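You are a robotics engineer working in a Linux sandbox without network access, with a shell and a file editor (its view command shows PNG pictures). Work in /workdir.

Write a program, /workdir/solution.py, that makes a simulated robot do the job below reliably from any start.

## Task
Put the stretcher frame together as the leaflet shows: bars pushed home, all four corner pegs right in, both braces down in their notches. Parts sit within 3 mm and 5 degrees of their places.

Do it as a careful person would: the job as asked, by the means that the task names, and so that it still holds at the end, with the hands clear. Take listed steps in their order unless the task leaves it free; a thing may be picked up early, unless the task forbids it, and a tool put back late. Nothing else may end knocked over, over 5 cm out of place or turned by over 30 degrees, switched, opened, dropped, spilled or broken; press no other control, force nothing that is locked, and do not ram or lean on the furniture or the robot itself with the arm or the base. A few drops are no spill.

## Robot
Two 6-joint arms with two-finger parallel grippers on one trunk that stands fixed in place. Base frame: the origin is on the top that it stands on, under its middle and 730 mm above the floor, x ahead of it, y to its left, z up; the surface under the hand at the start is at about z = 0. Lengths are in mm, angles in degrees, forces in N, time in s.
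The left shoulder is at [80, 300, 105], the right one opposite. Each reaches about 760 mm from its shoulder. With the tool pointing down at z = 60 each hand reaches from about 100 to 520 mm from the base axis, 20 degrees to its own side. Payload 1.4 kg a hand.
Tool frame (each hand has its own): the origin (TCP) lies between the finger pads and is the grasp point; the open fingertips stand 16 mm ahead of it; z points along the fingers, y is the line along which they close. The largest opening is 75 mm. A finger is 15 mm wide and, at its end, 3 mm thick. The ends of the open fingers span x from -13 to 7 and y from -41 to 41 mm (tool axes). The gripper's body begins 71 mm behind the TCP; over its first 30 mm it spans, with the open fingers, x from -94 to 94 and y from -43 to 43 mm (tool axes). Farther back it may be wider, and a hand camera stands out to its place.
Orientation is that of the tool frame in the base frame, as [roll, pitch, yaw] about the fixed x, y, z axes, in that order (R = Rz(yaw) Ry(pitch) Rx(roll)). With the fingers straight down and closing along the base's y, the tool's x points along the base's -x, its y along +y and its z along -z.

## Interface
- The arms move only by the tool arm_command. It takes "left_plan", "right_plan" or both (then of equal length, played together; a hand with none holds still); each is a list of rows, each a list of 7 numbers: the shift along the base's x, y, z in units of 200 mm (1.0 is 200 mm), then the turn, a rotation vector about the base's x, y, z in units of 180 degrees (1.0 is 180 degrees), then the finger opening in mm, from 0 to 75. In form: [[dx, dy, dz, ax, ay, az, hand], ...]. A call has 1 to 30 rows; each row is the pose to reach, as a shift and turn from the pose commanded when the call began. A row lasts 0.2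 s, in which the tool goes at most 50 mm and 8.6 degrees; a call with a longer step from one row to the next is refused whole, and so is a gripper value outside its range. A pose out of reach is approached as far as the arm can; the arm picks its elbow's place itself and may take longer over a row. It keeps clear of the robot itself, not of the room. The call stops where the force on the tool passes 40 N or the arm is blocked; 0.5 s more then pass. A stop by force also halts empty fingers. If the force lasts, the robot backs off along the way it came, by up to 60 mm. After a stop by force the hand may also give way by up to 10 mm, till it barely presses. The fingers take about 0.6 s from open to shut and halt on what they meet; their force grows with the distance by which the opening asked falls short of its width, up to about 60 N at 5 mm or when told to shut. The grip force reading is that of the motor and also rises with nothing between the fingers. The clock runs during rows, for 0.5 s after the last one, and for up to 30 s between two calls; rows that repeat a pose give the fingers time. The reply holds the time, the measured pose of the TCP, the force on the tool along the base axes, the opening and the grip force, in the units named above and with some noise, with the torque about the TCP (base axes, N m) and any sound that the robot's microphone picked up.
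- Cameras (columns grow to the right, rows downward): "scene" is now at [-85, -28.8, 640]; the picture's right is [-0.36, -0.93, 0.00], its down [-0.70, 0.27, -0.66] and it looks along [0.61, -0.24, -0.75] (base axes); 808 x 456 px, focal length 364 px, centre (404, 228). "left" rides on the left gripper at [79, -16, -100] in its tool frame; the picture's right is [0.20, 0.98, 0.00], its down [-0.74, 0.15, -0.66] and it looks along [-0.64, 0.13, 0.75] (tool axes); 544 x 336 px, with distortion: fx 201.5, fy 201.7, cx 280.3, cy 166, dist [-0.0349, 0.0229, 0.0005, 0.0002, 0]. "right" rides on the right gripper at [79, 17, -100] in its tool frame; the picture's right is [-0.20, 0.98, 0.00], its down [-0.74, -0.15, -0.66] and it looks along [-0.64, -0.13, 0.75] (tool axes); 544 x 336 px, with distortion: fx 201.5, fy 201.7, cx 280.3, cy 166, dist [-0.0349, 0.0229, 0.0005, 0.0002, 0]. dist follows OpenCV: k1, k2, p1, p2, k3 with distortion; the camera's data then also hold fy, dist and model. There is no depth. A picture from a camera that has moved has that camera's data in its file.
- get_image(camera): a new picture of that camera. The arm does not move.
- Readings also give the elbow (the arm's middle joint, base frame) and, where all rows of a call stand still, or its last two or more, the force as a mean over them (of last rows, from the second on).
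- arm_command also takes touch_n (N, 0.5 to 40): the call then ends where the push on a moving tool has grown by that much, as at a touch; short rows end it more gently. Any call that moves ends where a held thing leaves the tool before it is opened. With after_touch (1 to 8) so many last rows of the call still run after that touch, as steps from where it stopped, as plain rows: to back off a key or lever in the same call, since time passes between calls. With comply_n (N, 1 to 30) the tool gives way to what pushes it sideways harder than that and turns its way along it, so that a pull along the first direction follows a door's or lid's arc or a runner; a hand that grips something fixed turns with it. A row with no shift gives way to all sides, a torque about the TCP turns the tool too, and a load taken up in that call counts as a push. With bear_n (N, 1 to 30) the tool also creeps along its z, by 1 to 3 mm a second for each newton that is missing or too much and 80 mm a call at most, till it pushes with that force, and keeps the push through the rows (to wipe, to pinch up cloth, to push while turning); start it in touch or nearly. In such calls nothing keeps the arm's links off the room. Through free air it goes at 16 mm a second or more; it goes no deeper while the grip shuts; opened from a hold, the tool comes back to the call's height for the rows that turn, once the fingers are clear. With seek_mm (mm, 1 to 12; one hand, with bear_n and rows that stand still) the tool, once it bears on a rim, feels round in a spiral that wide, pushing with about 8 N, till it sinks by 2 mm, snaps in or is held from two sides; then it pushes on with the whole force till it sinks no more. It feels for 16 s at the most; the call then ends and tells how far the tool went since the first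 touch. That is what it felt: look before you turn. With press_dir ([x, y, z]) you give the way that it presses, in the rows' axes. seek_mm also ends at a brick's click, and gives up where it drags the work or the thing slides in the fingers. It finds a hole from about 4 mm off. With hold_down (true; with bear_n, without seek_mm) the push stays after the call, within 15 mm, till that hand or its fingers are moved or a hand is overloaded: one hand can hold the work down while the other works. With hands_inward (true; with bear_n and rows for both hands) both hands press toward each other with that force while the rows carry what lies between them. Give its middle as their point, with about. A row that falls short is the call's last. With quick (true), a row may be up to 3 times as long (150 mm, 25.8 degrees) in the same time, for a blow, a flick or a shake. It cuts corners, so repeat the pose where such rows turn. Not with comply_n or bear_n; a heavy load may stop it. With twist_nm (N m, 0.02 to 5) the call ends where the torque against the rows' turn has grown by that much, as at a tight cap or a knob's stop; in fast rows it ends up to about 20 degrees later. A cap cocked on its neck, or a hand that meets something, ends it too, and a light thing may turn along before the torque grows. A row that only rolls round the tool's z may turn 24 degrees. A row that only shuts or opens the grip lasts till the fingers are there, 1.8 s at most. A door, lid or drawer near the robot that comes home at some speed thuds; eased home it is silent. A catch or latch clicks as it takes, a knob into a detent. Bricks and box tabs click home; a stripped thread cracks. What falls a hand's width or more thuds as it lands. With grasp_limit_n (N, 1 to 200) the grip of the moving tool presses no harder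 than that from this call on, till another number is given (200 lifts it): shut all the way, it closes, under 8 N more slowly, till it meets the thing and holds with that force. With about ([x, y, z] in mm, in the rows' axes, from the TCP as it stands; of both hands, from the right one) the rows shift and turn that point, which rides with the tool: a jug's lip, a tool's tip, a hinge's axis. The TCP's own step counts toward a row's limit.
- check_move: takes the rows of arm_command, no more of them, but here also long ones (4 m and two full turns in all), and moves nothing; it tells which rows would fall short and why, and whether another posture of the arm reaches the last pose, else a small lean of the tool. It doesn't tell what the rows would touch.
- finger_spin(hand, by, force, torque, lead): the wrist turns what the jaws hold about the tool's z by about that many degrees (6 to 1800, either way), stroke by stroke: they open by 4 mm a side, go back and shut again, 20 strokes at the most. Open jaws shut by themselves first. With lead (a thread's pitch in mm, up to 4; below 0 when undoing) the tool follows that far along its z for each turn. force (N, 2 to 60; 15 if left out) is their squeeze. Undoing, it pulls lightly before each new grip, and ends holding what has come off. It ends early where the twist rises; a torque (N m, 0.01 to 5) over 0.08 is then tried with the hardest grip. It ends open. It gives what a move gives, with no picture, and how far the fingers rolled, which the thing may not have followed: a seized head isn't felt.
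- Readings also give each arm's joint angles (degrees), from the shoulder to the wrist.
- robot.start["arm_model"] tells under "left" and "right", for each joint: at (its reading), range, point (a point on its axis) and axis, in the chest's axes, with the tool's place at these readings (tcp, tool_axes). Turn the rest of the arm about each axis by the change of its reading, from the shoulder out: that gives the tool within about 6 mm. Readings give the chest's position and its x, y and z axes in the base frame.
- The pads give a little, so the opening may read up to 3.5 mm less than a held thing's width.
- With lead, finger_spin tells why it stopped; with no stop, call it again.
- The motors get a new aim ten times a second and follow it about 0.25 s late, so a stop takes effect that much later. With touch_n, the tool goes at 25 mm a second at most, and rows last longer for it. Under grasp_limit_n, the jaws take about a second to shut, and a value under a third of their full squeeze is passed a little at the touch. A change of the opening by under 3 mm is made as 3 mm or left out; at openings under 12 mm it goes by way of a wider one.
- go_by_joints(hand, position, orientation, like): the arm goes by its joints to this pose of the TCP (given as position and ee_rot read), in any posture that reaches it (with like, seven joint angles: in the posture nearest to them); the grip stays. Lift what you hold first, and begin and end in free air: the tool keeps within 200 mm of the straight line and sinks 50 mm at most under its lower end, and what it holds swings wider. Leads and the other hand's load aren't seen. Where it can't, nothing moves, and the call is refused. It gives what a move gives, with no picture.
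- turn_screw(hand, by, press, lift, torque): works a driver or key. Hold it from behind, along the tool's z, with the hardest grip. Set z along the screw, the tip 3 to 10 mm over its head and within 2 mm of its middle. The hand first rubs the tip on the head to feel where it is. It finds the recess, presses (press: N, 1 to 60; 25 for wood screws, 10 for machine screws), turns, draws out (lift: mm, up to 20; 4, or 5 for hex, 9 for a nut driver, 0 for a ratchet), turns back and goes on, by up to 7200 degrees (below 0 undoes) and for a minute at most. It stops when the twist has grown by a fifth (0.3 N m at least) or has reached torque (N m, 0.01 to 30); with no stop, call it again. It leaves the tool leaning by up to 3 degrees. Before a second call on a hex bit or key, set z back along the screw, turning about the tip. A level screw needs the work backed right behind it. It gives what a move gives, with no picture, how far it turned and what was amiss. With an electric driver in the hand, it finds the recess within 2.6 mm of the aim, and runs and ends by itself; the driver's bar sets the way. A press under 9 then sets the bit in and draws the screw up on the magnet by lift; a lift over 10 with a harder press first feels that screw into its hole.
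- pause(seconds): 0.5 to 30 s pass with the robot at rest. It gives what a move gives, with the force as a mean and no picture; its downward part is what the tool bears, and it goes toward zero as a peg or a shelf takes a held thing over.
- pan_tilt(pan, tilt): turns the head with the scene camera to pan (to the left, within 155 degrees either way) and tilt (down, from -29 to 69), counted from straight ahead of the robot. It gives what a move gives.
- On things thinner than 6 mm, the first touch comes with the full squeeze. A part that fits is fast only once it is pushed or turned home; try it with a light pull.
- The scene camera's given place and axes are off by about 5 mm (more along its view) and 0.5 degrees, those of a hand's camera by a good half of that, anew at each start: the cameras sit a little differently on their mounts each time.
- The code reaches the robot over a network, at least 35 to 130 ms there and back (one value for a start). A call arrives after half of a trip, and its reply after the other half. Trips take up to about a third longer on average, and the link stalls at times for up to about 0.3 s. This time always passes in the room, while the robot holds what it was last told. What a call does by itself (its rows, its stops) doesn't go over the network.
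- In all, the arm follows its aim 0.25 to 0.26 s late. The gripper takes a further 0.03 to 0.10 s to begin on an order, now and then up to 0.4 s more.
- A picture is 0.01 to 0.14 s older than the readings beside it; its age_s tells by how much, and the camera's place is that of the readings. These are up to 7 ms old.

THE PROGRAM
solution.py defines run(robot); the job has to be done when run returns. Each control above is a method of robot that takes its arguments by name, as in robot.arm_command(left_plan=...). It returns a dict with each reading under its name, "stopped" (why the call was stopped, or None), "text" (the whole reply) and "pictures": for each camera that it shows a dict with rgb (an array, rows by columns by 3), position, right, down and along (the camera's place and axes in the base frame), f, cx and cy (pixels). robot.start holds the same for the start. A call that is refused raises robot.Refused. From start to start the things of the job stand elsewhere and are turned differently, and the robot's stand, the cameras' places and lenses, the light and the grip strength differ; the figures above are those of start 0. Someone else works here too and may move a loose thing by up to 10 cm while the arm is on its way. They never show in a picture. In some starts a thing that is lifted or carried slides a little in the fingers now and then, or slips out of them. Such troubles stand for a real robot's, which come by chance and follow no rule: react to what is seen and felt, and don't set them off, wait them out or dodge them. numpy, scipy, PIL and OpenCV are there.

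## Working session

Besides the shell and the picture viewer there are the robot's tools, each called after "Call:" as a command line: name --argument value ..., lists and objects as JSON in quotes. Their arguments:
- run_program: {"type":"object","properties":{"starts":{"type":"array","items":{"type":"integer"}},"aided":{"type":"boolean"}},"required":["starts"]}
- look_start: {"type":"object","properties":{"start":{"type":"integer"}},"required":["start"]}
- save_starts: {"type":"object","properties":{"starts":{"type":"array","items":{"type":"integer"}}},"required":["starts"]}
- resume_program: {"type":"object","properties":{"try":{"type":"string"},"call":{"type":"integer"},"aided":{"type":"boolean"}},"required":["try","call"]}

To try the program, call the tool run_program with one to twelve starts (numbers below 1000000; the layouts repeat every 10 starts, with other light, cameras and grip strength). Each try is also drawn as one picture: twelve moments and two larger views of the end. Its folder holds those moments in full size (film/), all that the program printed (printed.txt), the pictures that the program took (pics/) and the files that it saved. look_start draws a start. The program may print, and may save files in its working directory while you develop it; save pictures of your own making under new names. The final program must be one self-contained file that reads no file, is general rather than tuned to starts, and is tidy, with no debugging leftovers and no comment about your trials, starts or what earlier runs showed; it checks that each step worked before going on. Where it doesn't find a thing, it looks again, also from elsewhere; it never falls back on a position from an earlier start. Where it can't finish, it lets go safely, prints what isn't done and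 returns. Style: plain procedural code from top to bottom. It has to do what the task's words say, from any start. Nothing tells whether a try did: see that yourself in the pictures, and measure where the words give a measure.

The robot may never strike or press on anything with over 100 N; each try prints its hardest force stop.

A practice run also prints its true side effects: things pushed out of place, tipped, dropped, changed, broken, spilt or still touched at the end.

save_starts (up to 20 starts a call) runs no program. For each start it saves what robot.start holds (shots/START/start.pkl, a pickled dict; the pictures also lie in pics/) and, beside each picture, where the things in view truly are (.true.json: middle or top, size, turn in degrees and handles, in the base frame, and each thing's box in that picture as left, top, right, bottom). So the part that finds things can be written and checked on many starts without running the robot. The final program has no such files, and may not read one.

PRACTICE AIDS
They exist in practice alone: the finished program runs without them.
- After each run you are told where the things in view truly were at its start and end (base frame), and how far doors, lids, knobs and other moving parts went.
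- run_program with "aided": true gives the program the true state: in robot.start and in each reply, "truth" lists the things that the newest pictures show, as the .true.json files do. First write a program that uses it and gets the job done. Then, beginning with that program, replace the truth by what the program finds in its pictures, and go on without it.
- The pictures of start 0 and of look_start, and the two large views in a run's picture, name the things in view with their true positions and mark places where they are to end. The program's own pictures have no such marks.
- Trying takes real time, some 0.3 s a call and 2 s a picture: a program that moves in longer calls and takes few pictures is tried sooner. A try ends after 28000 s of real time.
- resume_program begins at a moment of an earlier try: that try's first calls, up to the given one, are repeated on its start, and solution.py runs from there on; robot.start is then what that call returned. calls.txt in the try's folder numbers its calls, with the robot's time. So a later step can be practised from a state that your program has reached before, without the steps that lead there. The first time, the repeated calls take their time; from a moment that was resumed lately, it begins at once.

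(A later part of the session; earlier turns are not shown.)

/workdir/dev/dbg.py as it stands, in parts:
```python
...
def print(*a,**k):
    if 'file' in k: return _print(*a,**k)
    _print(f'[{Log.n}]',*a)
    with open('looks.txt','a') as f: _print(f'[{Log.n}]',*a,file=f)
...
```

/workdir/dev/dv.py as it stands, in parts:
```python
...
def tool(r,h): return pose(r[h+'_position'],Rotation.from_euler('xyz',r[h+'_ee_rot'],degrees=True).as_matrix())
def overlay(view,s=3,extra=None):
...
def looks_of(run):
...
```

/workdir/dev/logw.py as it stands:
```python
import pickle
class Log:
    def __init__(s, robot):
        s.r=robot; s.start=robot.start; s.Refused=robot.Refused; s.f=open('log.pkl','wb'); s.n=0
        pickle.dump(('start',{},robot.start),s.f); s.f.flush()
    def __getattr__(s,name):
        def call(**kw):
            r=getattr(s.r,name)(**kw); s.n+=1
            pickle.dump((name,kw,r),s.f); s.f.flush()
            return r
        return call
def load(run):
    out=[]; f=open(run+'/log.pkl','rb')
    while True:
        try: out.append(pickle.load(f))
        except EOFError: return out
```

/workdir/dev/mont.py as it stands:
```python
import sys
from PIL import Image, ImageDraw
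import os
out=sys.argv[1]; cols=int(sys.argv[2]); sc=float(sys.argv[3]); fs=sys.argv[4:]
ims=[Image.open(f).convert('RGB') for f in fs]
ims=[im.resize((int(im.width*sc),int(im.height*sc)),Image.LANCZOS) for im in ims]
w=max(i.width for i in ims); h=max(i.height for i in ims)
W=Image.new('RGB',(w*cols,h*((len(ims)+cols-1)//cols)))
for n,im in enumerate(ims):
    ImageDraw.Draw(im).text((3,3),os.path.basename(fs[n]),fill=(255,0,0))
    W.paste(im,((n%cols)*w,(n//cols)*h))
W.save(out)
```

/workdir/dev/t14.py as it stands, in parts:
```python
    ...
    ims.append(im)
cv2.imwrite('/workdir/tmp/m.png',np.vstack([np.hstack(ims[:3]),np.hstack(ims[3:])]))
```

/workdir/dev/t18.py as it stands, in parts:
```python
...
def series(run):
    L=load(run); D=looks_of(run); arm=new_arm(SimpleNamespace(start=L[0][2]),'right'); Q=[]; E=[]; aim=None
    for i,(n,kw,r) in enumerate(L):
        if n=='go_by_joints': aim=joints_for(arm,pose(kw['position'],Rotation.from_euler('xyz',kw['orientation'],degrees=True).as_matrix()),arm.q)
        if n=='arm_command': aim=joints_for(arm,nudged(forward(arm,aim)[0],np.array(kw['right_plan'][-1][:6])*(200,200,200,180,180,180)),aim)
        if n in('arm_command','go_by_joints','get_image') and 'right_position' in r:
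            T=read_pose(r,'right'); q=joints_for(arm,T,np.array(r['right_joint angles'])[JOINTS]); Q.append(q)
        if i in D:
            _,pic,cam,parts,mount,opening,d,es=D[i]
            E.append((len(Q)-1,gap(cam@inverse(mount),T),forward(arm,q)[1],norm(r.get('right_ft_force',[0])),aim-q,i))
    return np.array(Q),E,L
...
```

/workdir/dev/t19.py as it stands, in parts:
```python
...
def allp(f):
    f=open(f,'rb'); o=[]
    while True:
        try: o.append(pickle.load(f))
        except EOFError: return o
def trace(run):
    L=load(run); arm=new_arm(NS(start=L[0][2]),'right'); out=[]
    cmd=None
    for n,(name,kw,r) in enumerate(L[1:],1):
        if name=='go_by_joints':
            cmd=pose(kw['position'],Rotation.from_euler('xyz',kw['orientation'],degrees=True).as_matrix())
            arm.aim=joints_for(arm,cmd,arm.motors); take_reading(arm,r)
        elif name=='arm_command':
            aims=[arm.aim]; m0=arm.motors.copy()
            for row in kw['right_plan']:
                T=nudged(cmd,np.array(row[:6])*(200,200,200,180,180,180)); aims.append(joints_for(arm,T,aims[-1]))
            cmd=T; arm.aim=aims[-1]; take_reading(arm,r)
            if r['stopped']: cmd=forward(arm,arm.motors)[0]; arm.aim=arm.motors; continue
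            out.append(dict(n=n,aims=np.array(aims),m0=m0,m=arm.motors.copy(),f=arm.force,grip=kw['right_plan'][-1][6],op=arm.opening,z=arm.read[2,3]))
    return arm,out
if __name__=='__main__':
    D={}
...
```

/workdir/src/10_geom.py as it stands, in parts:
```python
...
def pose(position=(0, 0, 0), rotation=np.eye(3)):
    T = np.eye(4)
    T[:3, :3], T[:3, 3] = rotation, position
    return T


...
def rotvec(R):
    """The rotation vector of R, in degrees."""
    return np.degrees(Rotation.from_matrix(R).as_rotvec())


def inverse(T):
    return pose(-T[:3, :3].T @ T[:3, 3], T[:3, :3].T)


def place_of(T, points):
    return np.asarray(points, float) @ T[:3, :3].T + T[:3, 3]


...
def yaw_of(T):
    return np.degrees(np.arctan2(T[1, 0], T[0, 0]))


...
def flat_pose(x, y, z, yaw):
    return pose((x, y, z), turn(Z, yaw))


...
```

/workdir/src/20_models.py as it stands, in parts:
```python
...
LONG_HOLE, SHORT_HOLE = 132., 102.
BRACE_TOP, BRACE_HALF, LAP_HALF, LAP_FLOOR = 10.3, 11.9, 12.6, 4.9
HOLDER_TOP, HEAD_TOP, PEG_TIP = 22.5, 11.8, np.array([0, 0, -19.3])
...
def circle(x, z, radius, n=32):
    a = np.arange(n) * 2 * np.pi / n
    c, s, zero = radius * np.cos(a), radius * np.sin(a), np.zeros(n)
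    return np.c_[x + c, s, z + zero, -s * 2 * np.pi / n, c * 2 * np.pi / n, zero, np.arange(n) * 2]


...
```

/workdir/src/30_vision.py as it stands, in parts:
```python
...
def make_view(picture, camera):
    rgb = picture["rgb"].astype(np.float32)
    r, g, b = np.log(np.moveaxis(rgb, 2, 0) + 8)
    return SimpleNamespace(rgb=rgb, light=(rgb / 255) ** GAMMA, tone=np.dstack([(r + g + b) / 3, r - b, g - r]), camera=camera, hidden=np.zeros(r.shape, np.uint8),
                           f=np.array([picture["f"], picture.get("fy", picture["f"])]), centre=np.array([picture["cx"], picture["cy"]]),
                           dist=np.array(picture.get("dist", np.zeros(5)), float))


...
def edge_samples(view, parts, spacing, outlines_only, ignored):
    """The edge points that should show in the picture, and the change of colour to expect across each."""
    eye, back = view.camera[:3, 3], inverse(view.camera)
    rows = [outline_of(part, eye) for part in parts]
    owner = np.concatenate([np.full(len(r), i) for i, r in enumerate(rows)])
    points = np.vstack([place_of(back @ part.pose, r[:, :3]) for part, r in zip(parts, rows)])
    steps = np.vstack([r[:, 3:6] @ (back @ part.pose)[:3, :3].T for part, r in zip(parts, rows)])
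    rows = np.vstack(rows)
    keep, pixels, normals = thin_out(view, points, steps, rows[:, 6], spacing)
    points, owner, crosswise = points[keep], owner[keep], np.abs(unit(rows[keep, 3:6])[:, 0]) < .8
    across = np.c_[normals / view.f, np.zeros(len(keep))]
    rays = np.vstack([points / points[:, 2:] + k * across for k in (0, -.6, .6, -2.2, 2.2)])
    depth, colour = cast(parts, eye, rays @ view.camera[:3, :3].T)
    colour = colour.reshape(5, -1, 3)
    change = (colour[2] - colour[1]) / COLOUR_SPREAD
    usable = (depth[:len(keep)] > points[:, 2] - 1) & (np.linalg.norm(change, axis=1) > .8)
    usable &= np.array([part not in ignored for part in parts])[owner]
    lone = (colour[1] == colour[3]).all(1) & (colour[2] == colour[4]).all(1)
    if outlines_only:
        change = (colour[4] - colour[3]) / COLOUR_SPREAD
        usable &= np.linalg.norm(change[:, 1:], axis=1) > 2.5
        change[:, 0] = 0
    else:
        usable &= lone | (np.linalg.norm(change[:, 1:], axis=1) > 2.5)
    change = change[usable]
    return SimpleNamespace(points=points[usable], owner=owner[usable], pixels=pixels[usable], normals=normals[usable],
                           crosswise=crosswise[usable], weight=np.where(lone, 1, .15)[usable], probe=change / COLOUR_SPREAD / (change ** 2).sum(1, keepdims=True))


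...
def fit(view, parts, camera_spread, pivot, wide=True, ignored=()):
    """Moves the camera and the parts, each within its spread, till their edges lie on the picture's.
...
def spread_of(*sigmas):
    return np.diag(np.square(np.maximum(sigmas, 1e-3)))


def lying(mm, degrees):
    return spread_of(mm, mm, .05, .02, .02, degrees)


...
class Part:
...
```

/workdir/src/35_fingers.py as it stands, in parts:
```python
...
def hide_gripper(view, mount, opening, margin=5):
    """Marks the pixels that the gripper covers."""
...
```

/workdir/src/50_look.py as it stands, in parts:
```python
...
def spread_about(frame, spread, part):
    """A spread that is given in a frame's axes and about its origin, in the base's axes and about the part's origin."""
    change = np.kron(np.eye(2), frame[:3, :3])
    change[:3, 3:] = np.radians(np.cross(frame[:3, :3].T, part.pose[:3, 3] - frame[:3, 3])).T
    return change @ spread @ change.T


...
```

Call:
run_program --starts '[0]'

```text
start 0: the program ran to its end; ended at 570 s after 165 calls; force stops 0; side effects: none; picture: runs/018_start0/film.png
truly, at the start (base frame, mm): long stretcher bar middle [250.0, -305.0, 23.0], turned 90.0 degrees; long stretcher bar middle [375.0, -680.0, 23.0], turned -179.0 degrees; short stretcher bar middle [385.0, -530.0, 23.0], turned 88.0 degrees; short stretcher bar middle [365.0, -80.0, 23.0], turned 92.0 degrees; short cross brace middle [375.0, -605.0, 18.0], turned 180.0 degrees; long cross brace middle [375.0, -5.0, 18.0], turned 180.0 degrees; corner peg middle [460.0, 80.0, 32.0], turned 90.0 degrees; corner peg middle [410.0, 80.0, 32.0], turned 90.0 degrees; corner peg middle [360.0, 80.0, 32.0], turned 90.0 degrees; corner peg middle [310.0, 80.0,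 32.0], turned 90.0 degrees; leaflet middle [17.0, -629.0, 133.0], turned 89.0 degrees; peg holder middle [385.0, 80.0, 24.0], turned 90.0 degrees; work board middle [375.0, -305.0, 6.0], turned 90.0 degrees
truly, at the end (base frame, mm): long stretcher bar middle [250.0, -305.0, 23.0], turned 90.0 degrees; long stretcher bar middle [375.0, -680.0, 23.0], turned -179.0 degrees; short stretcher bar middle [385.0, -530.0, 23.0], turned 88.0 degrees; short stretcher bar middle [365.0, -80.0, 23.0], turned 92.0 degrees; short cross brace middle [375.0, -605.0, 18.0], turned 180.0 degrees; long cross brace middle [375.0, -5.0, 18.0], turned 180.0 degrees; corner peg middle [460.0, 80.0, 32.0], turned 90.0 degrees; corner peg middle [410.0, 80.0, 32.0], turned 90.0 degrees; corner peg middle [360.0, 80.0, 32.0], turned 90.0 degrees; corner peg middle [310.0, 80.0, 32.0], turned 90.0 degrees; work board middle [375.0, -305.0, 6.0], turned 90.0 degrees; peg holder middle [385.0, 80.0, 24.0], turned 90.0 degrees
(260, -180, 100) a 0.5 1 mean [0.16, 0.61, 0.2, 0.07, -0.0, 0.06] sd [0.23, 0.2, 0.27, 0.19, 0.09, 0.25]
(260, -180, 100) b 0.8 1 mean [0.26, 0.56, 0.14, 0.0, -0.1, 0.19] sd [0.24, 0.11, 0.2, 0.16, 0.12, 0.21]
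(260, -180, 100) c 0.8 3 mean [0.01, 0.58, 0.19, 0.17, -0.25, -0.15] sd [0.16, 0.11, 0.17, 0.15, 0.1, 0.19]
(260, -180, 100) d 1.5 2 mean [-0.01, 0.53, 0.23, 0.17, -0.32, -0.13] sd [0.27, 0.14, 0.22, 0.2, 0.16, 0.25]
(260, -180, 100) e 1.5 4 mean [-0.08, 0.51, 0.32, 0.27, -0.41, -0.3] sd [0.17, 0.21, 0.2, 0.15, 0.1, 0.14]
(260, -180, 100) f 1.5 8 mean [0.12, 0.54, 0.25, 0.21, -0.29, -0.1] sd [0.16, 0.18, 0.18, 0.19, 0.18, 0.17]
(260, -180, 100) g 3 6 mean [0.12, 0.55, 0.3, 0.28, -0.3, -0.04] sd [0.19, 0.11, 0.08, 0.11, 0.19, 0.25]
(260, -180, 100) h 0 0 mean [-0.15, -0.2, 0.3, 0.05, -0.09, -0.14] sd [0.16, 0.27, 0.17, 0.19, 0.08, 0.15]
(260, -180, 100) i 0 1 mean [-0.07, 0.01, 0.05, -0.05, -0.06, -0.07] sd [0.13, 0.26, 0.16, 0.22, 0.05, 0.15]
(450, -440, 100) a 0.5 1 mean [0.08, 0.04, 0.62, 0.44, -0.07, 0.01] sd [0.17, 0.1, 0.35, 0.36, 0.11, 0.13]
(450, -440, 100) b 0.8 1 mean [0.23, 0.18, 0.22, 0.18, -0.08, 0.08] sd [0.16, 0.08, 0.28, 0.35, 0.12, 0.12]
(450, -440, 100) c 0.8 3 mean [0.09, -0.02, 0.4, 0.28, -0.12, -0.03] sd [0.14, 0.1, 0.24, 0.25, 0.14, 0.12]
(450, -440, 100) d 1.5 2 mean [0.35, 0.32, 0.09, 0.02, -0.06, 0.11] sd [0.13, 0.21, 0.25, 0.16, 0.12, 0.12]
(450, -440, 100) e 1.5 4 mean [0.16, 0.1, 0.37, 0.15, -0.13, 0.09] sd [0.11, 0.15, 0.24, 0.18, 0.08, 0.09]
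(450, -440, 100) f 1.5 8 mean [0.17, 0.02, 0.38, 0.28, -0.12, 0.1] sd [0.06, 0.16, 0.2, 0.12, 0.06, 0.1]
(450, -440, 100) g 3 6 mean [0.18, 0.12, 0.38, 0.18, -0.16, 0.08] sd [0.17, 0.13, 0.19, 0.13, 0.21, 0.13]
(450, -440, 100) h 0 0 mean [-0.0, 0.19, 0.38, 0.33, 0.06, 0.03] sd [0.14, 0.24, 0.63, 0.26, 0.07, 0.14]
(450, -440, 100) i 0 1 mean [0.02, 0.34, 0.4, 0.26, -0.01, 0.04] sd [0.1, 0.19, 0.17, 0.24, 0.1, 0.14]
```

```bash
cd /workdir; cat > dev/t20.py <<'E'
exec(open('/workdir/dev/t19.py').read().replace("__name__=='__main__'","0"))
arm,out=trace('/workdir/runs/018_start0')
import matplotlib; matplotlib.use('Agg'); import matplotlib.pyplot as plt
E
python3 -c "import matplotlib" ; cat > dev/t20.py <<'E'
exec(open('/workdir/dev/t19.py').read().replace("__name__=='__main__'","0"))
arm,out=trace('/workdir/runs/018_start0')
print(len(out))
im=np.full((900,1500,3),255,np.uint8)
for b,(lo,hi) in enumerate(((1,64),(84,146))):
    A=np.array([o['aims'][-1] for o in out[lo:hi]]); M=np.array([o['m'] for o in out[lo:hi]])
    for j in range(6):
        x0,y0=250*j+125,b*450+225
        a=A[:,j]-np.median(A[:,j]); m=M[:,j]-np.median(M[:,j])
        cv2.rectangle(im,(x0-120,y0-220),(x0+120,y0+220),(0,0,0))
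        for k,(u,v) in enumerate(zip(a,m)):
            cv2.circle(im,(int(x0+u*300),int(y0-v*300)),3,tuple(int(c) for c in cv2.applyColorMap(np.uint8([[k*4]]),cv2.COLORMAP_JET)[0,0]),-1)
cv2.imwrite('/workdir/tmp/m.png',im)
E
python3 dev/t20.py
```

```text
164Traceback (most recent call last):
  File "<string>", line 1, in <module>
    import matplotlib
ModuleNotFoundError: No module named 'matplotlib'
```

View /workdir/tmp/m.png

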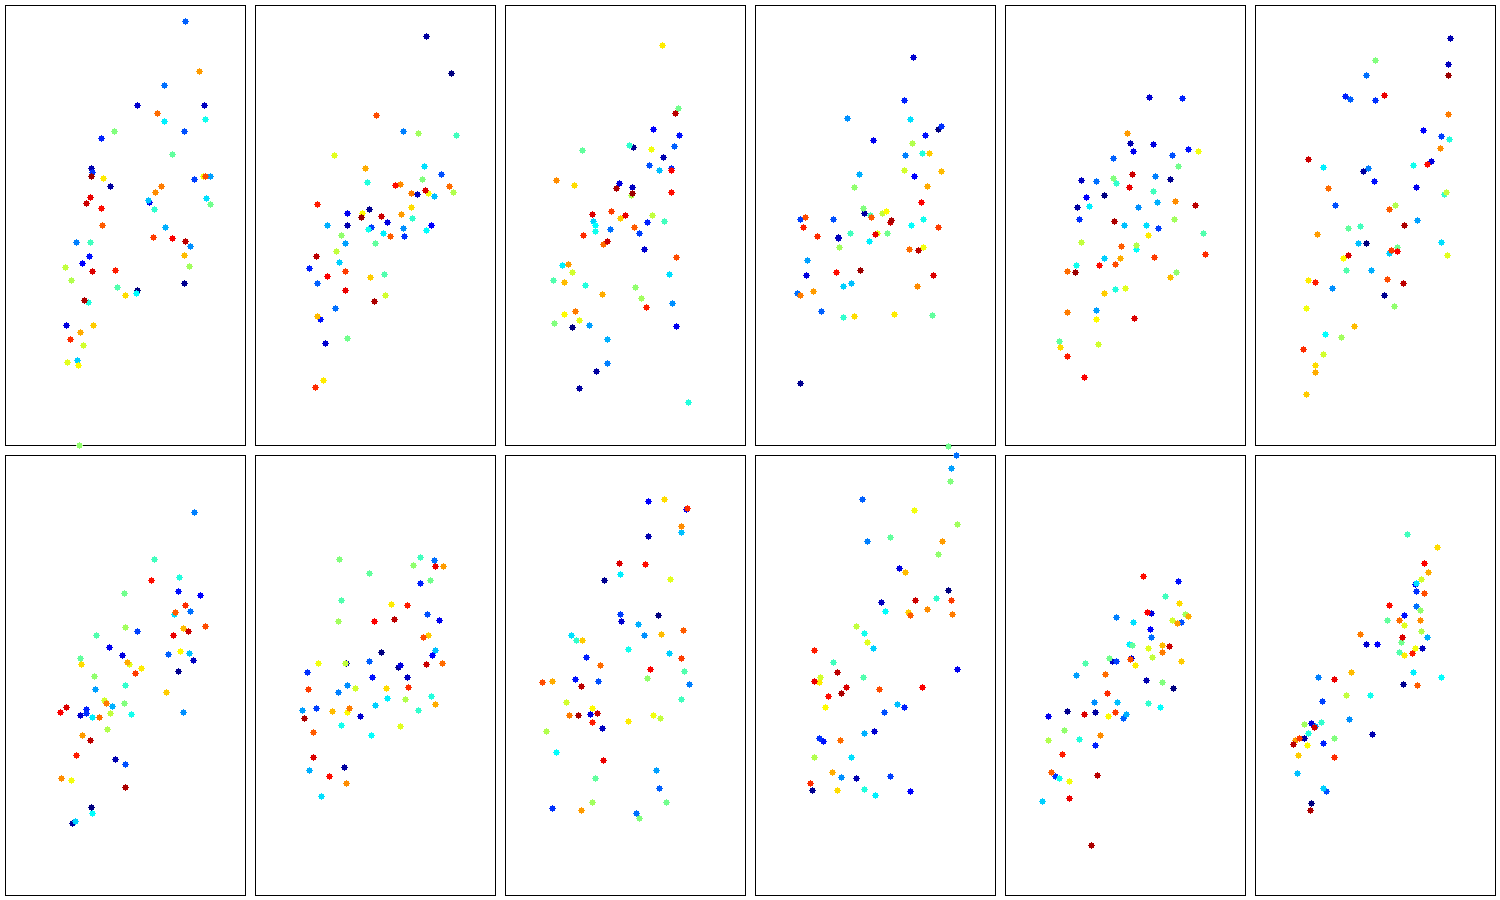

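```bash
cd /workdir && cat > dev/t21.py <<'E'
exec(open('/workdir/dev/dv.py').read())
def restore(r):
    return {d['name']:Part(**{k:v for k,v in d.items() if k!='name'}) for d in r[3]}
run=sys.argv[1]; D=looks_of(run)
for n in map(int,sys.argv[2:]):
    r=D[n]
    for mode in ('asis','flat','free','free5'):
        P=restore(r); b=P['sb']; A,B=P['A'],P['B']
        view=make_view(r[1],r[2]); hide_gripper(view,r[4],r[5]); tool=r[2]@inverse(r[4])
        if mode!='asis':
            b.held=False; b.pose=flat_pose(*b.pose[:2,3],21.5+5*(mode=='free5'),yaw_of(b.pose))
            b.spread=lying(2,.5) if mode=='flat' else spread_about(b.pose,spread_of(2,.7,4,4,1.5,.5),b)
        else: b.spread=spread_of(.01,.01,.01,.01,.01,.01)
        fit(view,list(P.values()),spread_of(1,1,1,.3,.3,.3),tool[:3,3],mode!='asis')
        mid=flat_pose(*(A.pose[:2,3]+B.pose[:2,3])/2,21.5,yaw_of(b.pose))
        e=place_of(inverse(mid)@b.pose,[(-110,0,0),(110,0,0)])-[(-110,0,0),(110,0,0)]
        print(n,mode,e.ravel(),'roll %.1f'%rotvec(inverse(mid)[:3,:3]@b.pose[:3,:3])[0],'seen %.0f share %.2f'%(b.seen,b.share),'sd',np.sqrt(np.diag(b.spread)))
        cv2.imwrite(f'/workdir/tmp/o_{n}_{mode}.png',overlay(view,2))
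E
python3 dev/t21.py runs/015_start21 694 703 751; python3 dev/t21.py runs/015_start25 608 635;  python3 dev/mont.py tmp/m.png 2 .8 tmp/o_703_{asis,flat,free,free5}.png
```

```text
694 asis [-1.71  0.22  6.32 -2.    0.22 -5.02] roll -0.2 seen 116 share 0.90 sd [0.01 0.01 0.01 0.01 0.01 0.01]
694 flat [-1.72  0.01  0.03 -1.72  0.01  0.02] roll 0.0 seen 131 share 0.73 sd [0.15 0.15 0.05 0.02 0.02 0.08]
694 free [-1.91  0.09  3.11 -1.96  0.09 -1.49] roll 0.3 seen 114 share 0.89 sd [0.13 0.16 0.26 0.59 0.35 0.09]
694 free5 [-1.88 -0.02  3.34 -1.94 -0.02 -1.81] roll -1.6 seen 90 share 0.87 sd [0.21 0.18 0.29 0.82 0.4  0.11]
703 asis [-2.72  0.05  6.91 -3.    0.05 -4.1 ] roll -0.2 seen 143 share 0.85 sd [0.01 0.01 0.01 0.01 0.01 0.01]
703 flat [-1.72 -0.14  0.02 -1.72 -0.14  0.01] roll 0.0 seen 121 share 0.69 sd [0.29 0.15 0.05 0.02 0.02 0.08]
703 free [-2.56  0.05  5.81 -2.76  0.05 -3.45] roll -0.1 seen 118 share 0.90 sd [0.14 0.16 0.26 0.58 0.28 0.09]
703 free5 [-2.71  0.11  6.96 -2.99  0.11 -4.09] roll -0.1 seen 139 share 0.85 sd [0.13 0.16 0.24 0.56 0.19 0.09]
751 asis [-3.2   1.23  5.27 -3.31  1.23 -1.87] roll 0.4 seen 118 share 0.69 sd [0.01 0.01 0.01 0.01 0.01 0.01]
751 flat [-1.44  0.35  0.01 -1.44  0.35  0.02] roll 0.0 seen 103 share 0.69 sd [0.14 0.19 0.05 0.02 0.02 0.1 ]
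751 free [-3.42  1.51  5.69 -3.54  1.51 -1.63] roll 1.2 seen 110 share 0.77 sd [0.2  0.24 0.25 1.   0.17 0.1 ]
751 free5 [-3.4   1.11  5.6  -3.53  1.11 -2.01] roll 0.3 seen 124 share 0.79 sd [0.19 0.2  0.24 0.62 0.16 0.1 ]
608 asis [-0.77 -0.24  1.81 -0.78 -0.24  0.62] roll -1.8 seen 90 share 0.95 sd [0.01 0.01 0.01 0.01 0.01 0.01]
608 flat [-0.74 -0.23  0.02 -0.74 -0.23  0.02] roll -0.0 seen 89 share 0.79 sd [0.09 0.17 0.05 0.02 0.02 0.09]
608 free [-0.89 -0.18  2.43 -0.9  -0.18  0.17] roll -2.3 seen 73 share 0.92 sd [0.12 0.24 0.29 1.46 0.48 0.12]
608 free5 [-0.97 -0.2   6.37 -1.18 -0.2  -3.08] roll -4.0 seen 106 share 0.93 sd [0.17 0.18 0.3  0.83 0.29 0.12]
635 asis [-2.39  0.39  7.15 -2.65  0.39 -3.55] roll 0.2 seen 135 share 0.95 sd [0.01 0.01 0.01 0.01 0.01 0.01]
635 flat [-0.96 -0.06  0.02 -0.96 -0.06  0.01] roll 0.0 seen 126 share 0.73 sd [0.1  0.16 0.05 0.02 0.02 0.08]
635 free [-2.26  0.36  6.73 -2.5   0.36 -3.38] roll -0.3 seen 123 share 0.92 sd [0.11 0.18 0.27 0.63 0.21 0.09]
635 free5 [-2.28  0.25  6.78 -2.51  0.25 -3.27] roll -1.0 seen 127 share 0.95 sd [0.12 0.18 0.26 0.76 0.21 0.1 ]
```

View /workdir/tmp/m.png

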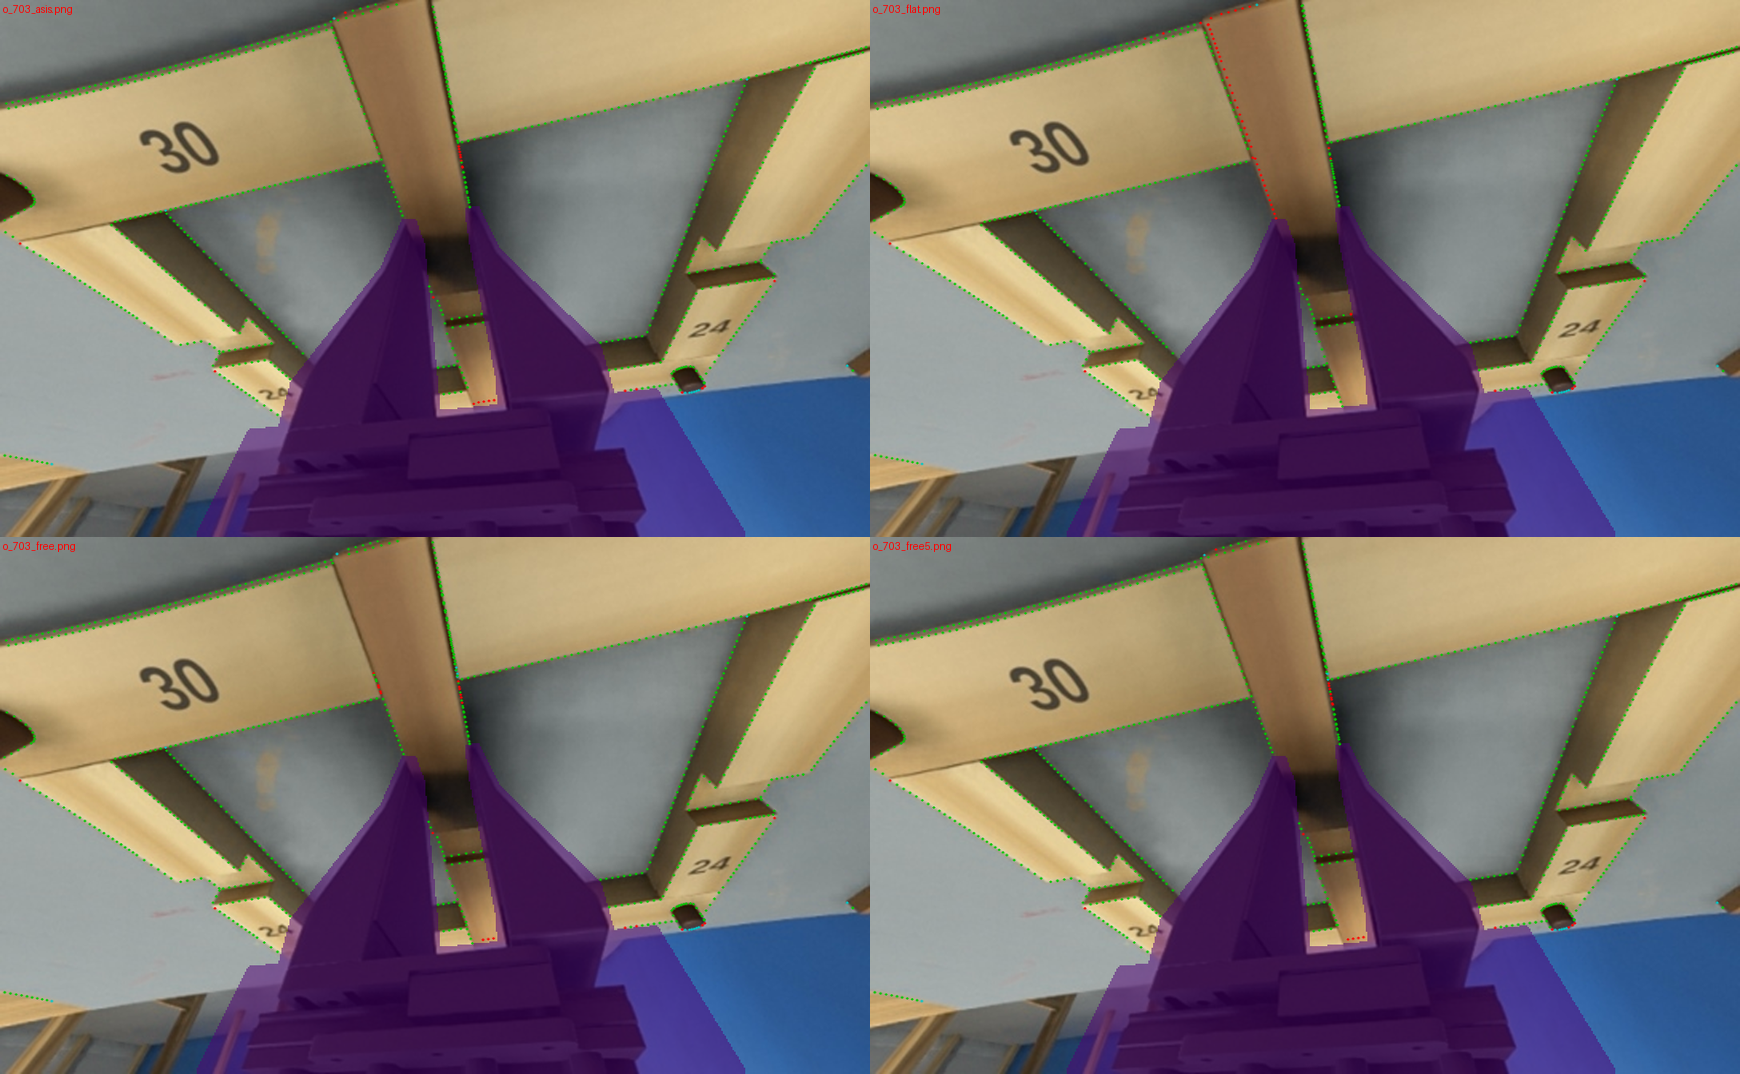

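```bash
cd /workdir && awk -F'[][]' '$2>=459 && $2<=535' runs/015_start23/looks.txt | cut -c1-220; python3 - <<'E'
exec(open('/workdir/dev/dv.py').read())
D=pickle.load(open('/workdir/tmp/trace.pkl','rb'))
for o in D['/workdir/runs/015_start23']:
    if 459<o['n']<482: print(o['n'],'T' if o['trim'] else ' ','m',o['m'],'lag',o['aims'][-1]-o['m'],o['f'],round(o['z'],1))
E
ls runs/015_start23/ov | awk '$1>"0459" && $1<"0482"'
```

```text
  [459] look [-0.8  1.2 -1.1  0.  -0.2 -0.1] B:246/1.0 S0:43/1.0 lb:114/1.0 h:36/1.0 p0:22/1.0 p1:32/1.0
[459] checkpoint p2
  [461] look [-1.4  0.7 -0.8 -0.2  0.  -0.1] bd:53/1.0 lb:83/0.7 h:103/1.0 p0:26/0.9
  [463] look [-1.3 -0.6 -0.4  0.1 -0.2  0. ] bd:23/0.7 lb:91/0.7 h:81/1.0 p0:23/0.8
  [465] look [-0.2 -0.1 -0.   0.1 -0.2 -0.1] bd:26/0.7 lb:89/0.8 h:76/1.0 p0:23/0.8
  [472] look [-0.2  0.1  0.4 -0.1  0.2 -0.1] bd:38/0.9 lb:81/0.7 h:82/1.0 p0:23/0.9
  [479] look [-0.5  0.2 -0.2  0.  -0.1 -0.1] bd:29/0.8 lb:74/0.8 h:80/1.0 p0:22/0.9
[479] TROUBLE p3 the hand doesn't get to where it should
[479] checkpoint T479
  [483] look [ 0.5 -0.1  0.4 -0.3 -0.  -0.1] bd:52/1.0 lb:68/0.8 h:94/1.0 p0:29/1.0
  [490] look [-0.6  0.2 -0.5 -0.1  0.1  0. ] bd:55/1.0 lb:77/0.8 h:99/1.0 p0:25/0.9
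  [492] look [ 0.6  0.2  1.2  0.  -0.  -0. ] bd:46/0.9 lb:87/0.8 h:89/1.0 p0:23/0.9
  [499] look [-0.1 -0.   0.4 -0.  -0.1  0. ] lb:89/0.8 h:99/0.9 p0:19/0.8
  [501] look [-0.4  0.4  0.5  0.1 -0.1  0. ] lb:85/0.8 h:98/1.0
  [503] look [-1.2  1.3 -1.  -1.1 -0.1 -0.1] bd:49/1.0 lb:43/1.0 h:86/0.9 p0:18/1.0
  [506] look [0.3 1.9 1.4 0.3 0.  0.2] bd:39/1.0 B:149/1.0 S1:69/1.0 sb:162/1.0 p0:19/0.9
  [513] look [ 0.1 -0.2 -0.8 -0.1  0.3 -0.1] bd:36/1.0 B:179/1.0 S1:81/1.0 sb:153/1.0 p0:17/0.9
  [519] look [-0.  -0.   0.2  0.   0.1  0. ] bd:36/1.0 B:169/1.0 S1:83/1.0 sb:154/1.0 p0:17/0.9
  [525] look [0.3 0.1 0.8 0.  0.  0. ] bd:36/1.0 B:177/1.0 S1:93/1.0 sb:156/1.0 p0:20/0.7
  [532] look [ 0.   0.4 -0.6  0.1  0.1  0. ] bd:37/1.0 B:167/1.0 S1:83/1.0 sb:155/1.0 p0:17/0.9
[532] hover [1.3 0.  2.7]
  [534] look [ 0.2  0.1  1.4  0.  -0.  -0. ] bd:37/1.0 B:178/1.0 S1:92/1.0 sb:156/1.0 p0:17/0.9
[534] peck [-1.4  1.  -2. ] [ 1.1  0.4 10.4]
460   m [44.64 55.56 36.34 59.4  89.76  0.48] lag [ 0.41 -0.06 -0.43  0.92  0.72 -0.43] [-7.6 -8.1 -4.3] 74.2
462   m [44.7  55.01 38.95 57.45 89.54  0.61] lag [ 0.35 -3.45  2.56 -1.91 -0.72  0.73] [9.  8.2 1. ] 66.6
464   m [44.67 54.86 38.95 57.19 89.43  0.59] lag [ 0.38 -3.06  2.03 -1.75 -0.73  0.65] [10.4  8.7  1.5] 68.3
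466   m [44.69 54.53 39.83 56.64 89.24  0.43] lag [ 0.36 -2.79  1.53 -1.37 -0.66 -0.65] [5.2 4.9 0.5] 67.2
467 T m [44.74 52.34 40.88 56.88 89.27  0.47] lag [ 0.31 -1.85  0.48  0.94 -0.78 -0.69] [8.7 8.5 2.1] 81.8
468 T m [44.71 52.39 41.13 55.28 88.97  0.27] lag [ 0.33 -1.9   1.1  -1.04 -0.48 -0.49] [9.2 8.9 2.8] 82.2
469 T m [44.76 52.37 41.32 56.01 89.49  0.32] lag [ 0.28 -1.88  1.44  0.45  0.71 -0.54] [4.1 5.  0.6] 80.4
470 T m [44.75 52.34 41.37 56.   89.93  0.22] lag [ 0.3  -1.85  1.81 -1.73  0.43 -0.44] [6.4 5.7 2.3] 80.3
471 T m [44.73 52.38 42.57 54.84 89.47  0.46] lag [ 0.31 -1.89  1.03 -1.13 -0.54  0.54] [6.5 7.1 1.6] 74.5
473   m [44.41 54.1  39.22 57.07 89.05  0.45] lag [-0.36  0.94 -0.29  0.65 -0.47  0.56] [-11.3  -9.4  -4.3] 75.2
474 T m [44.37 54.45 38.07 58.08 89.58  0.5 ] lag [-0.32  0.59  0.15  0.35  0.62  0.5 ] [-10.3  -9.   -3.1] 77.1
475 T m [44.37 54.72 36.57 58.81 89.39  0.49] lag [-0.31  0.32  1.38 -0.18 -0.65  0.51] [-8.6 -7.7 -2.6] 82.2
476 T m [44.32 54.9  38.94 58.85 89.24  0.47] lag [-0.27  0.14 -0.53 -0.22 -0.75  0.53] [-5.7 -4.1 -1.9] 66.5
477 T m [44.32 54.87 36.47 58.94 88.91  0.72] lag [-0.27  0.16 -0.38 -0.18 -0.66  0.28] [-4.8 -4.8 -1.5] 80.7
478 T m [44.32 55.14 38.   59.25 88.89  0.56] lag [-0.27 -0.11  0.12 -0.48 -0.64 -0.77] [5.1 6.6 1.8] 69.1
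480   m [44.66 59.63 27.28 66.68 89.26  0.32] lag [ 0.37  0.08  0.06  0.36  0.81 -0.54] [0.8 0.2 0.6] 76.9
0459.jpg
0461.jpg
0463.jpg
0465.jpg
0472.jpg
0479.jpg
```

```bash
cd /workdir && python3 - <<'E'
exec(open('/workdir/dev/t19.py').read().replace("__name__=='__main__'","0"))
L=load('/workdir/runs/015_start23'); T={t[0]+1:t for t in allp('/workdir/runs/015_start23/trims.pkl')}
D={o['n']:o for o in pickle.load(open('/workdir/tmp/trace.pkl','rb'))['/workdir/runs/015_start23']}
for n in range(460,481):
    if L[n][0]=='arm_command':
        print(n,np.array(L[n][2]['right_joint angles'])[[1,3,4]],'aim',D[n]['aims'][-1][1:4],T[n][-1][1:4] if n in T else '', L[n][2]['time'], len(L[n][1]['right_plan']))
print(L[475][2]['text'])
print(L[462][2]['text'])
E
```

```text
460 [55.5 36.3 59.4] aim [55.5  35.91 60.32]  687.3 15
462 [55.  39.  57.4] aim [51.56 41.5  55.53]  689.1 5
464 [54.8 39.  57.1] aim [51.8  40.97 55.44]  691.0 6
466 [54.5 39.8 56.6] aim [51.73 41.36 55.27]  693.1 6
467 [52.4 40.7 57. ] aim [50.49 41.36 57.82] [50.49 41.36 57.82] 694.7 5
468 [52.4 41.  55.4] aim [50.49 42.23 54.24] [50.49 42.23 54.24] 696.2 5
469 [52.4 41.2 56.1] aim [50.49 42.77 56.46] [50.49 42.77 56.46] 697.8 5
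470 [52.4 41.2 56.1] aim [50.49 43.17 54.26] [50.49 43.17 54.26] 699.4 5
471 [52.4 42.5 54.9] aim [50.49 43.6  53.72] [50.49 43.6  53.72] 701.0 5
473 [54.  39.4 57. ] aim [55.04 38.93 57.72]  702.7 5
474 [54.5 37.9 58.2] aim [55.04 38.21 58.44] [55.04 38.21 58.44] 704.3 5
475 [54.6 36.7 58.7] aim [55.04 37.94 58.63] [55.04 37.94 58.63] 705.9 5
476 [54.9 38.9 58.9] aim [55.04 38.41 58.63] [55.04 38.41 58.63] 707.5 5
477 [54.7 36.9 58.7] aim [55.04 36.09 58.77] [55.04 36.09 58.77] 709.0 5
478 [55.  38.3 59.1] aim [55.04 38.13 58.77] [55.04 38.13 58.77] 710.6 5
480 [59.6 27.4 66.6] aim [59.71 27.34 67.04]  712.8 7
time: 705.9
left_position: [397.9, 293.2, 109.2]
left_ee_rot: [-179.3, -0.5, -179.8]
left_ft_force: [1.1, -0.2, 0.9]
left_mean force: [-0.05, -0.19, 0.05]
left_moment: [0.02, -0.02, 0.02]
left_opening: 75.1
left_grip_force: 0.0
left_joint angles: [0.7, 25.1, 0.0, 77.6, 77.8, 89.3, 0.9]
left_elbow: [192.0, 298.1, 344.1]
right_position: [461.3, 95.5, 81.8]
right_ee_rot: [179.1, 29.9, -136.2]
right_ft_force: [-8.6, -7.7, -2.6]
right_mean force: [-9.39, -8.02, -3.07]
right_moment: [0.02, -0.17, 0.04]
right_opening: 37.3
right_grip_force: 0.1
right_joint angles: [44.4, 54.6, 0.0, 36.7, 58.7, 89.3, 0.5]
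right_elbow: [228.1, -135.1, 258.0]
right joints allow a turn about the tool's z of: [120.0, -120.0]
chest position: [-0.0, 0.0, 105.1]
chest axes: [[1.0, 0.0, 0.0], [0.0, 1.0, 0.0], [0.0, 0.0, 1.0]]
head pan, tilt: [-36.2, 49.4]
time: 689.1
left_position: [397.9, 293.2, 109.2]
left_ee_rot: [-179.3, -0.5, -179.8]
left_ft_force: [-0.2, 0.0, 0.5]
left_mean force: [-0.03, -0.13, 0.2]
left_moment: [0.01, -0.01, 0.01]
left_opening: 75.1
left_grip_force: 0.0
left_joint angles: [0.7, 25.1, 0.0, 77.6, 77.8, 89.3, 0.9]
left_elbow: [192.0, 298.1, 344.1]
right_position: [457.7, 96.0, 67.4]
right_ee_rot: [179.2, 28.6, -136.0]
right_ft_force: [9.0, 8.2, 1.0]
right_mean force: [9.77, 9.15, 1.74]
right_moment: [-0.14, 0.0, 0.03]
right_opening: 37.3
right_grip_force: 0.1
right_joint angles: [44.7, 55.0, 0.0, 39.0, 57.4, 89.5, 0.6]
right_elbow: [228.1, -134.1, 256.9]
right joints allow a turn about the tool's z of: [120.0, -120.0]
chest position: [-0.0, 0.0, 105.1]
chest axes: [[1.0, 0.0, 0.0], [0.0, 1.0, 0.0], [0.0, 0.0, 1.0]]
head pan, tilt: [-36.2, 49.4]
```

```bash
cd /workdir && mkdir -p bak && cp -r src bak/src_0300 && python3 - <<'E'
import re
def sub(path, a, b, n=1):
    s=open(path).read(); assert s.count(a)>=1,(path,a); open(path,'w').write(s.replace(a,b) if n==0 else s.replace(a,b,n))
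sub('src/20_models.py','BRACE_TOP, BRACE_HALF, LAP_HALF, LAP_FLOOR = 10.3, 11.9, 12.6, 4.9','BRACE_TOP, BRACE_HALF, BRACE_SEAT, LAP_HALF, LAP_FLOOR = 10.3, 11.9, 10., 12.6, 4.9')
sub('src/30_vision.py','''    lone = (colour[1] == colour[3])''','''    usable &= ~(colour[3:, :, :2] > (-.2, .3)).all((0, 2))  # between two wooden tops, a gap's far side would be taken for the edge
    lone = (colour[1] == colour[3])''')
E
python3 dev/t21.py runs/015_start21 694 703 751 | cut -c1-90; python3 dev/t21.py runs/015_start25 608 635 | cut -c1-90; sed -i 's/21\.5/22/g' dev/t21.py;  python3 dev/t21.py runs/015_start21 694 703 751 | cut -c1-90
```

```text
694 asis [-1.71  0.09  6.34 -2.01  0.09 -5.02] roll -0.1 seen 69 share 0.84 sd [0.01 0.01 
694 flat [-1.82  0.2   0.02 -1.82  0.2   0.02] roll 0.0 seen 74 share 0.95 sd [0.14 0.18 0
694 free [-1.9   0.3   1.17 -1.91  0.3   0.19] roll -0.3 seen 80 share 0.96 sd [0.13 0.2  
694 free5 [-1.9   0.33  1.32 -1.9   0.33  0.12] roll -0.1 seen 80 share 0.96 sd [0.13 0.2 
703 asis [-2.72  0.13  6.91 -3.    0.13 -4.1 ] roll -0.2 seen 81 share 0.83 sd [0.01 0.01 
703 flat [-1.82  0.05  0.02 -1.82  0.05  0.01] roll -0.0 seen 65 share 0.89 sd [0.28 0.18 
703 free [-2.47  0.12  2.3  -2.49  0.12 -0.46] roll -0.4 seen 67 share 0.99 sd [0.28 0.2  
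703 free5 [-2.48  0.15  2.19 -2.49  0.15 -0.32] roll -0.3 seen 68 share 0.99 sd [0.28 0.2 
751 asis [-3.24  1.17  5.28 -3.35  1.17 -1.86] roll 0.4 seen 81 share 0.69 sd [0.01 0.01 0
751 flat [-1.42  0.67  0.01 -1.42  0.67  0.02] roll 0.0 seen 102 share 0.70 sd [0.14 0.19 
751 free [-2.25  1.54  2.47 -2.27  1.54  0.14] roll 1.8 seen 84 share 0.83 sd [0.27 0.22 0
751 free5 [-2.24  1.29  2.44 -2.25  1.29  0.16] roll 1.7 seen 81 share 0.79 sd [0.24 0.26 
608 asis [-0.78 -0.28  1.81 -0.78 -0.28  0.62] roll -1.8 seen 70 share 0.94 sd [0.01 0.01 
608 flat [-0.75 -0.29  0.01 -0.75 -0.29  0.02] roll -0.0 seen 54 share 0.78 sd [0.09 0.18 
608 free [-0.75 -0.14  0.49 -0.75 -0.14  1.68] roll -0.9 seen 54 share 0.89 sd [0.14 0.25 
608 free5 [-0.76 -0.14  0.68 -0.76 -0.14  1.59] roll -1.0 seen 54 share 0.89 sd [0.15 0.25
635 asis [-2.4   0.37  7.16 -2.66  0.37 -3.55] roll 0.2 seen 87 share 0.95 sd [0.01 0.01 0
635 flat [-0.96  0.24  0.02 -0.96  0.24  0.02] roll 0.0 seen 73 share 0.88 sd [0.1  0.18 0
635 free [-1.57  0.43  3.24 -1.61  0.43 -0.98] roll 0.3 seen 74 share 0.92 sd [0.19 0.21 0
635 free5 [-1.65  0.41  3.6  -1.71  0.41 -1.18] roll 0.2 seen 74 share 0.90 sd [0.19 0.21 
694 asis [-1.71  0.09  5.84 -2.01  0.09 -5.52] roll -0.1 seen 69 share 0.84 sd [0.01 0.01 
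694 flat [-1.84  0.32  0.01 -1.84  0.32  0.  ] roll -0.0 seen 74 share 0.97 sd [0.14 0.18 
694 free [-1.86  0.32  0.48 -1.86  0.32 -0.22] roll 0.0 seen 78 share 0.96 sd [0.14 0.2  0
694 free5 [-1.91  0.35  0.96 -1.91  0.35 -0.48] roll -0.2 seen 80 share 0.96 sd [0.13 0.2 
703 asis [-2.72  0.13  6.41 -3.    0.13 -4.6 ] roll -0.2 seen 81 share 0.83 sd [0.01 0.01 
703 flat [-2.25  0.16  0.02 -2.25  0.16  0.01] roll -0.0 seen 66 share 0.99 sd [0.23 0.18 
703 free [-2.47  0.13  1.85 -2.49  0.13 -1.01] roll -0.4 seen 67 share 0.99 sd [0.28 0.2  
703 free5 [-2.48  0.14  1.88 -2.5   0.14 -0.96] roll -0.5 seen 66 share 1.00 sd [0.28 0.2 
751 asis [-3.24  1.17  4.78 -3.35  1.17 -2.36] roll 0.4 seen 81 share 0.69 sd [0.01 0.01 0
751 flat [-1.62  0.73  0.   -1.62  0.73  0.  ] roll 0.0 seen 103 share 0.71 sd [0.14 0.19 
751 free [-2.33  1.5   2.15 -2.34  1.5  -0.48] roll 1.6 seen 93 share 0.82 sd [0.25 0.21 0
751 free5 [-2.26  1.29  2.   -2.27  1.29 -0.35] roll 1.6 seen 80 share 0.79 sd [0.24 0.26 
```

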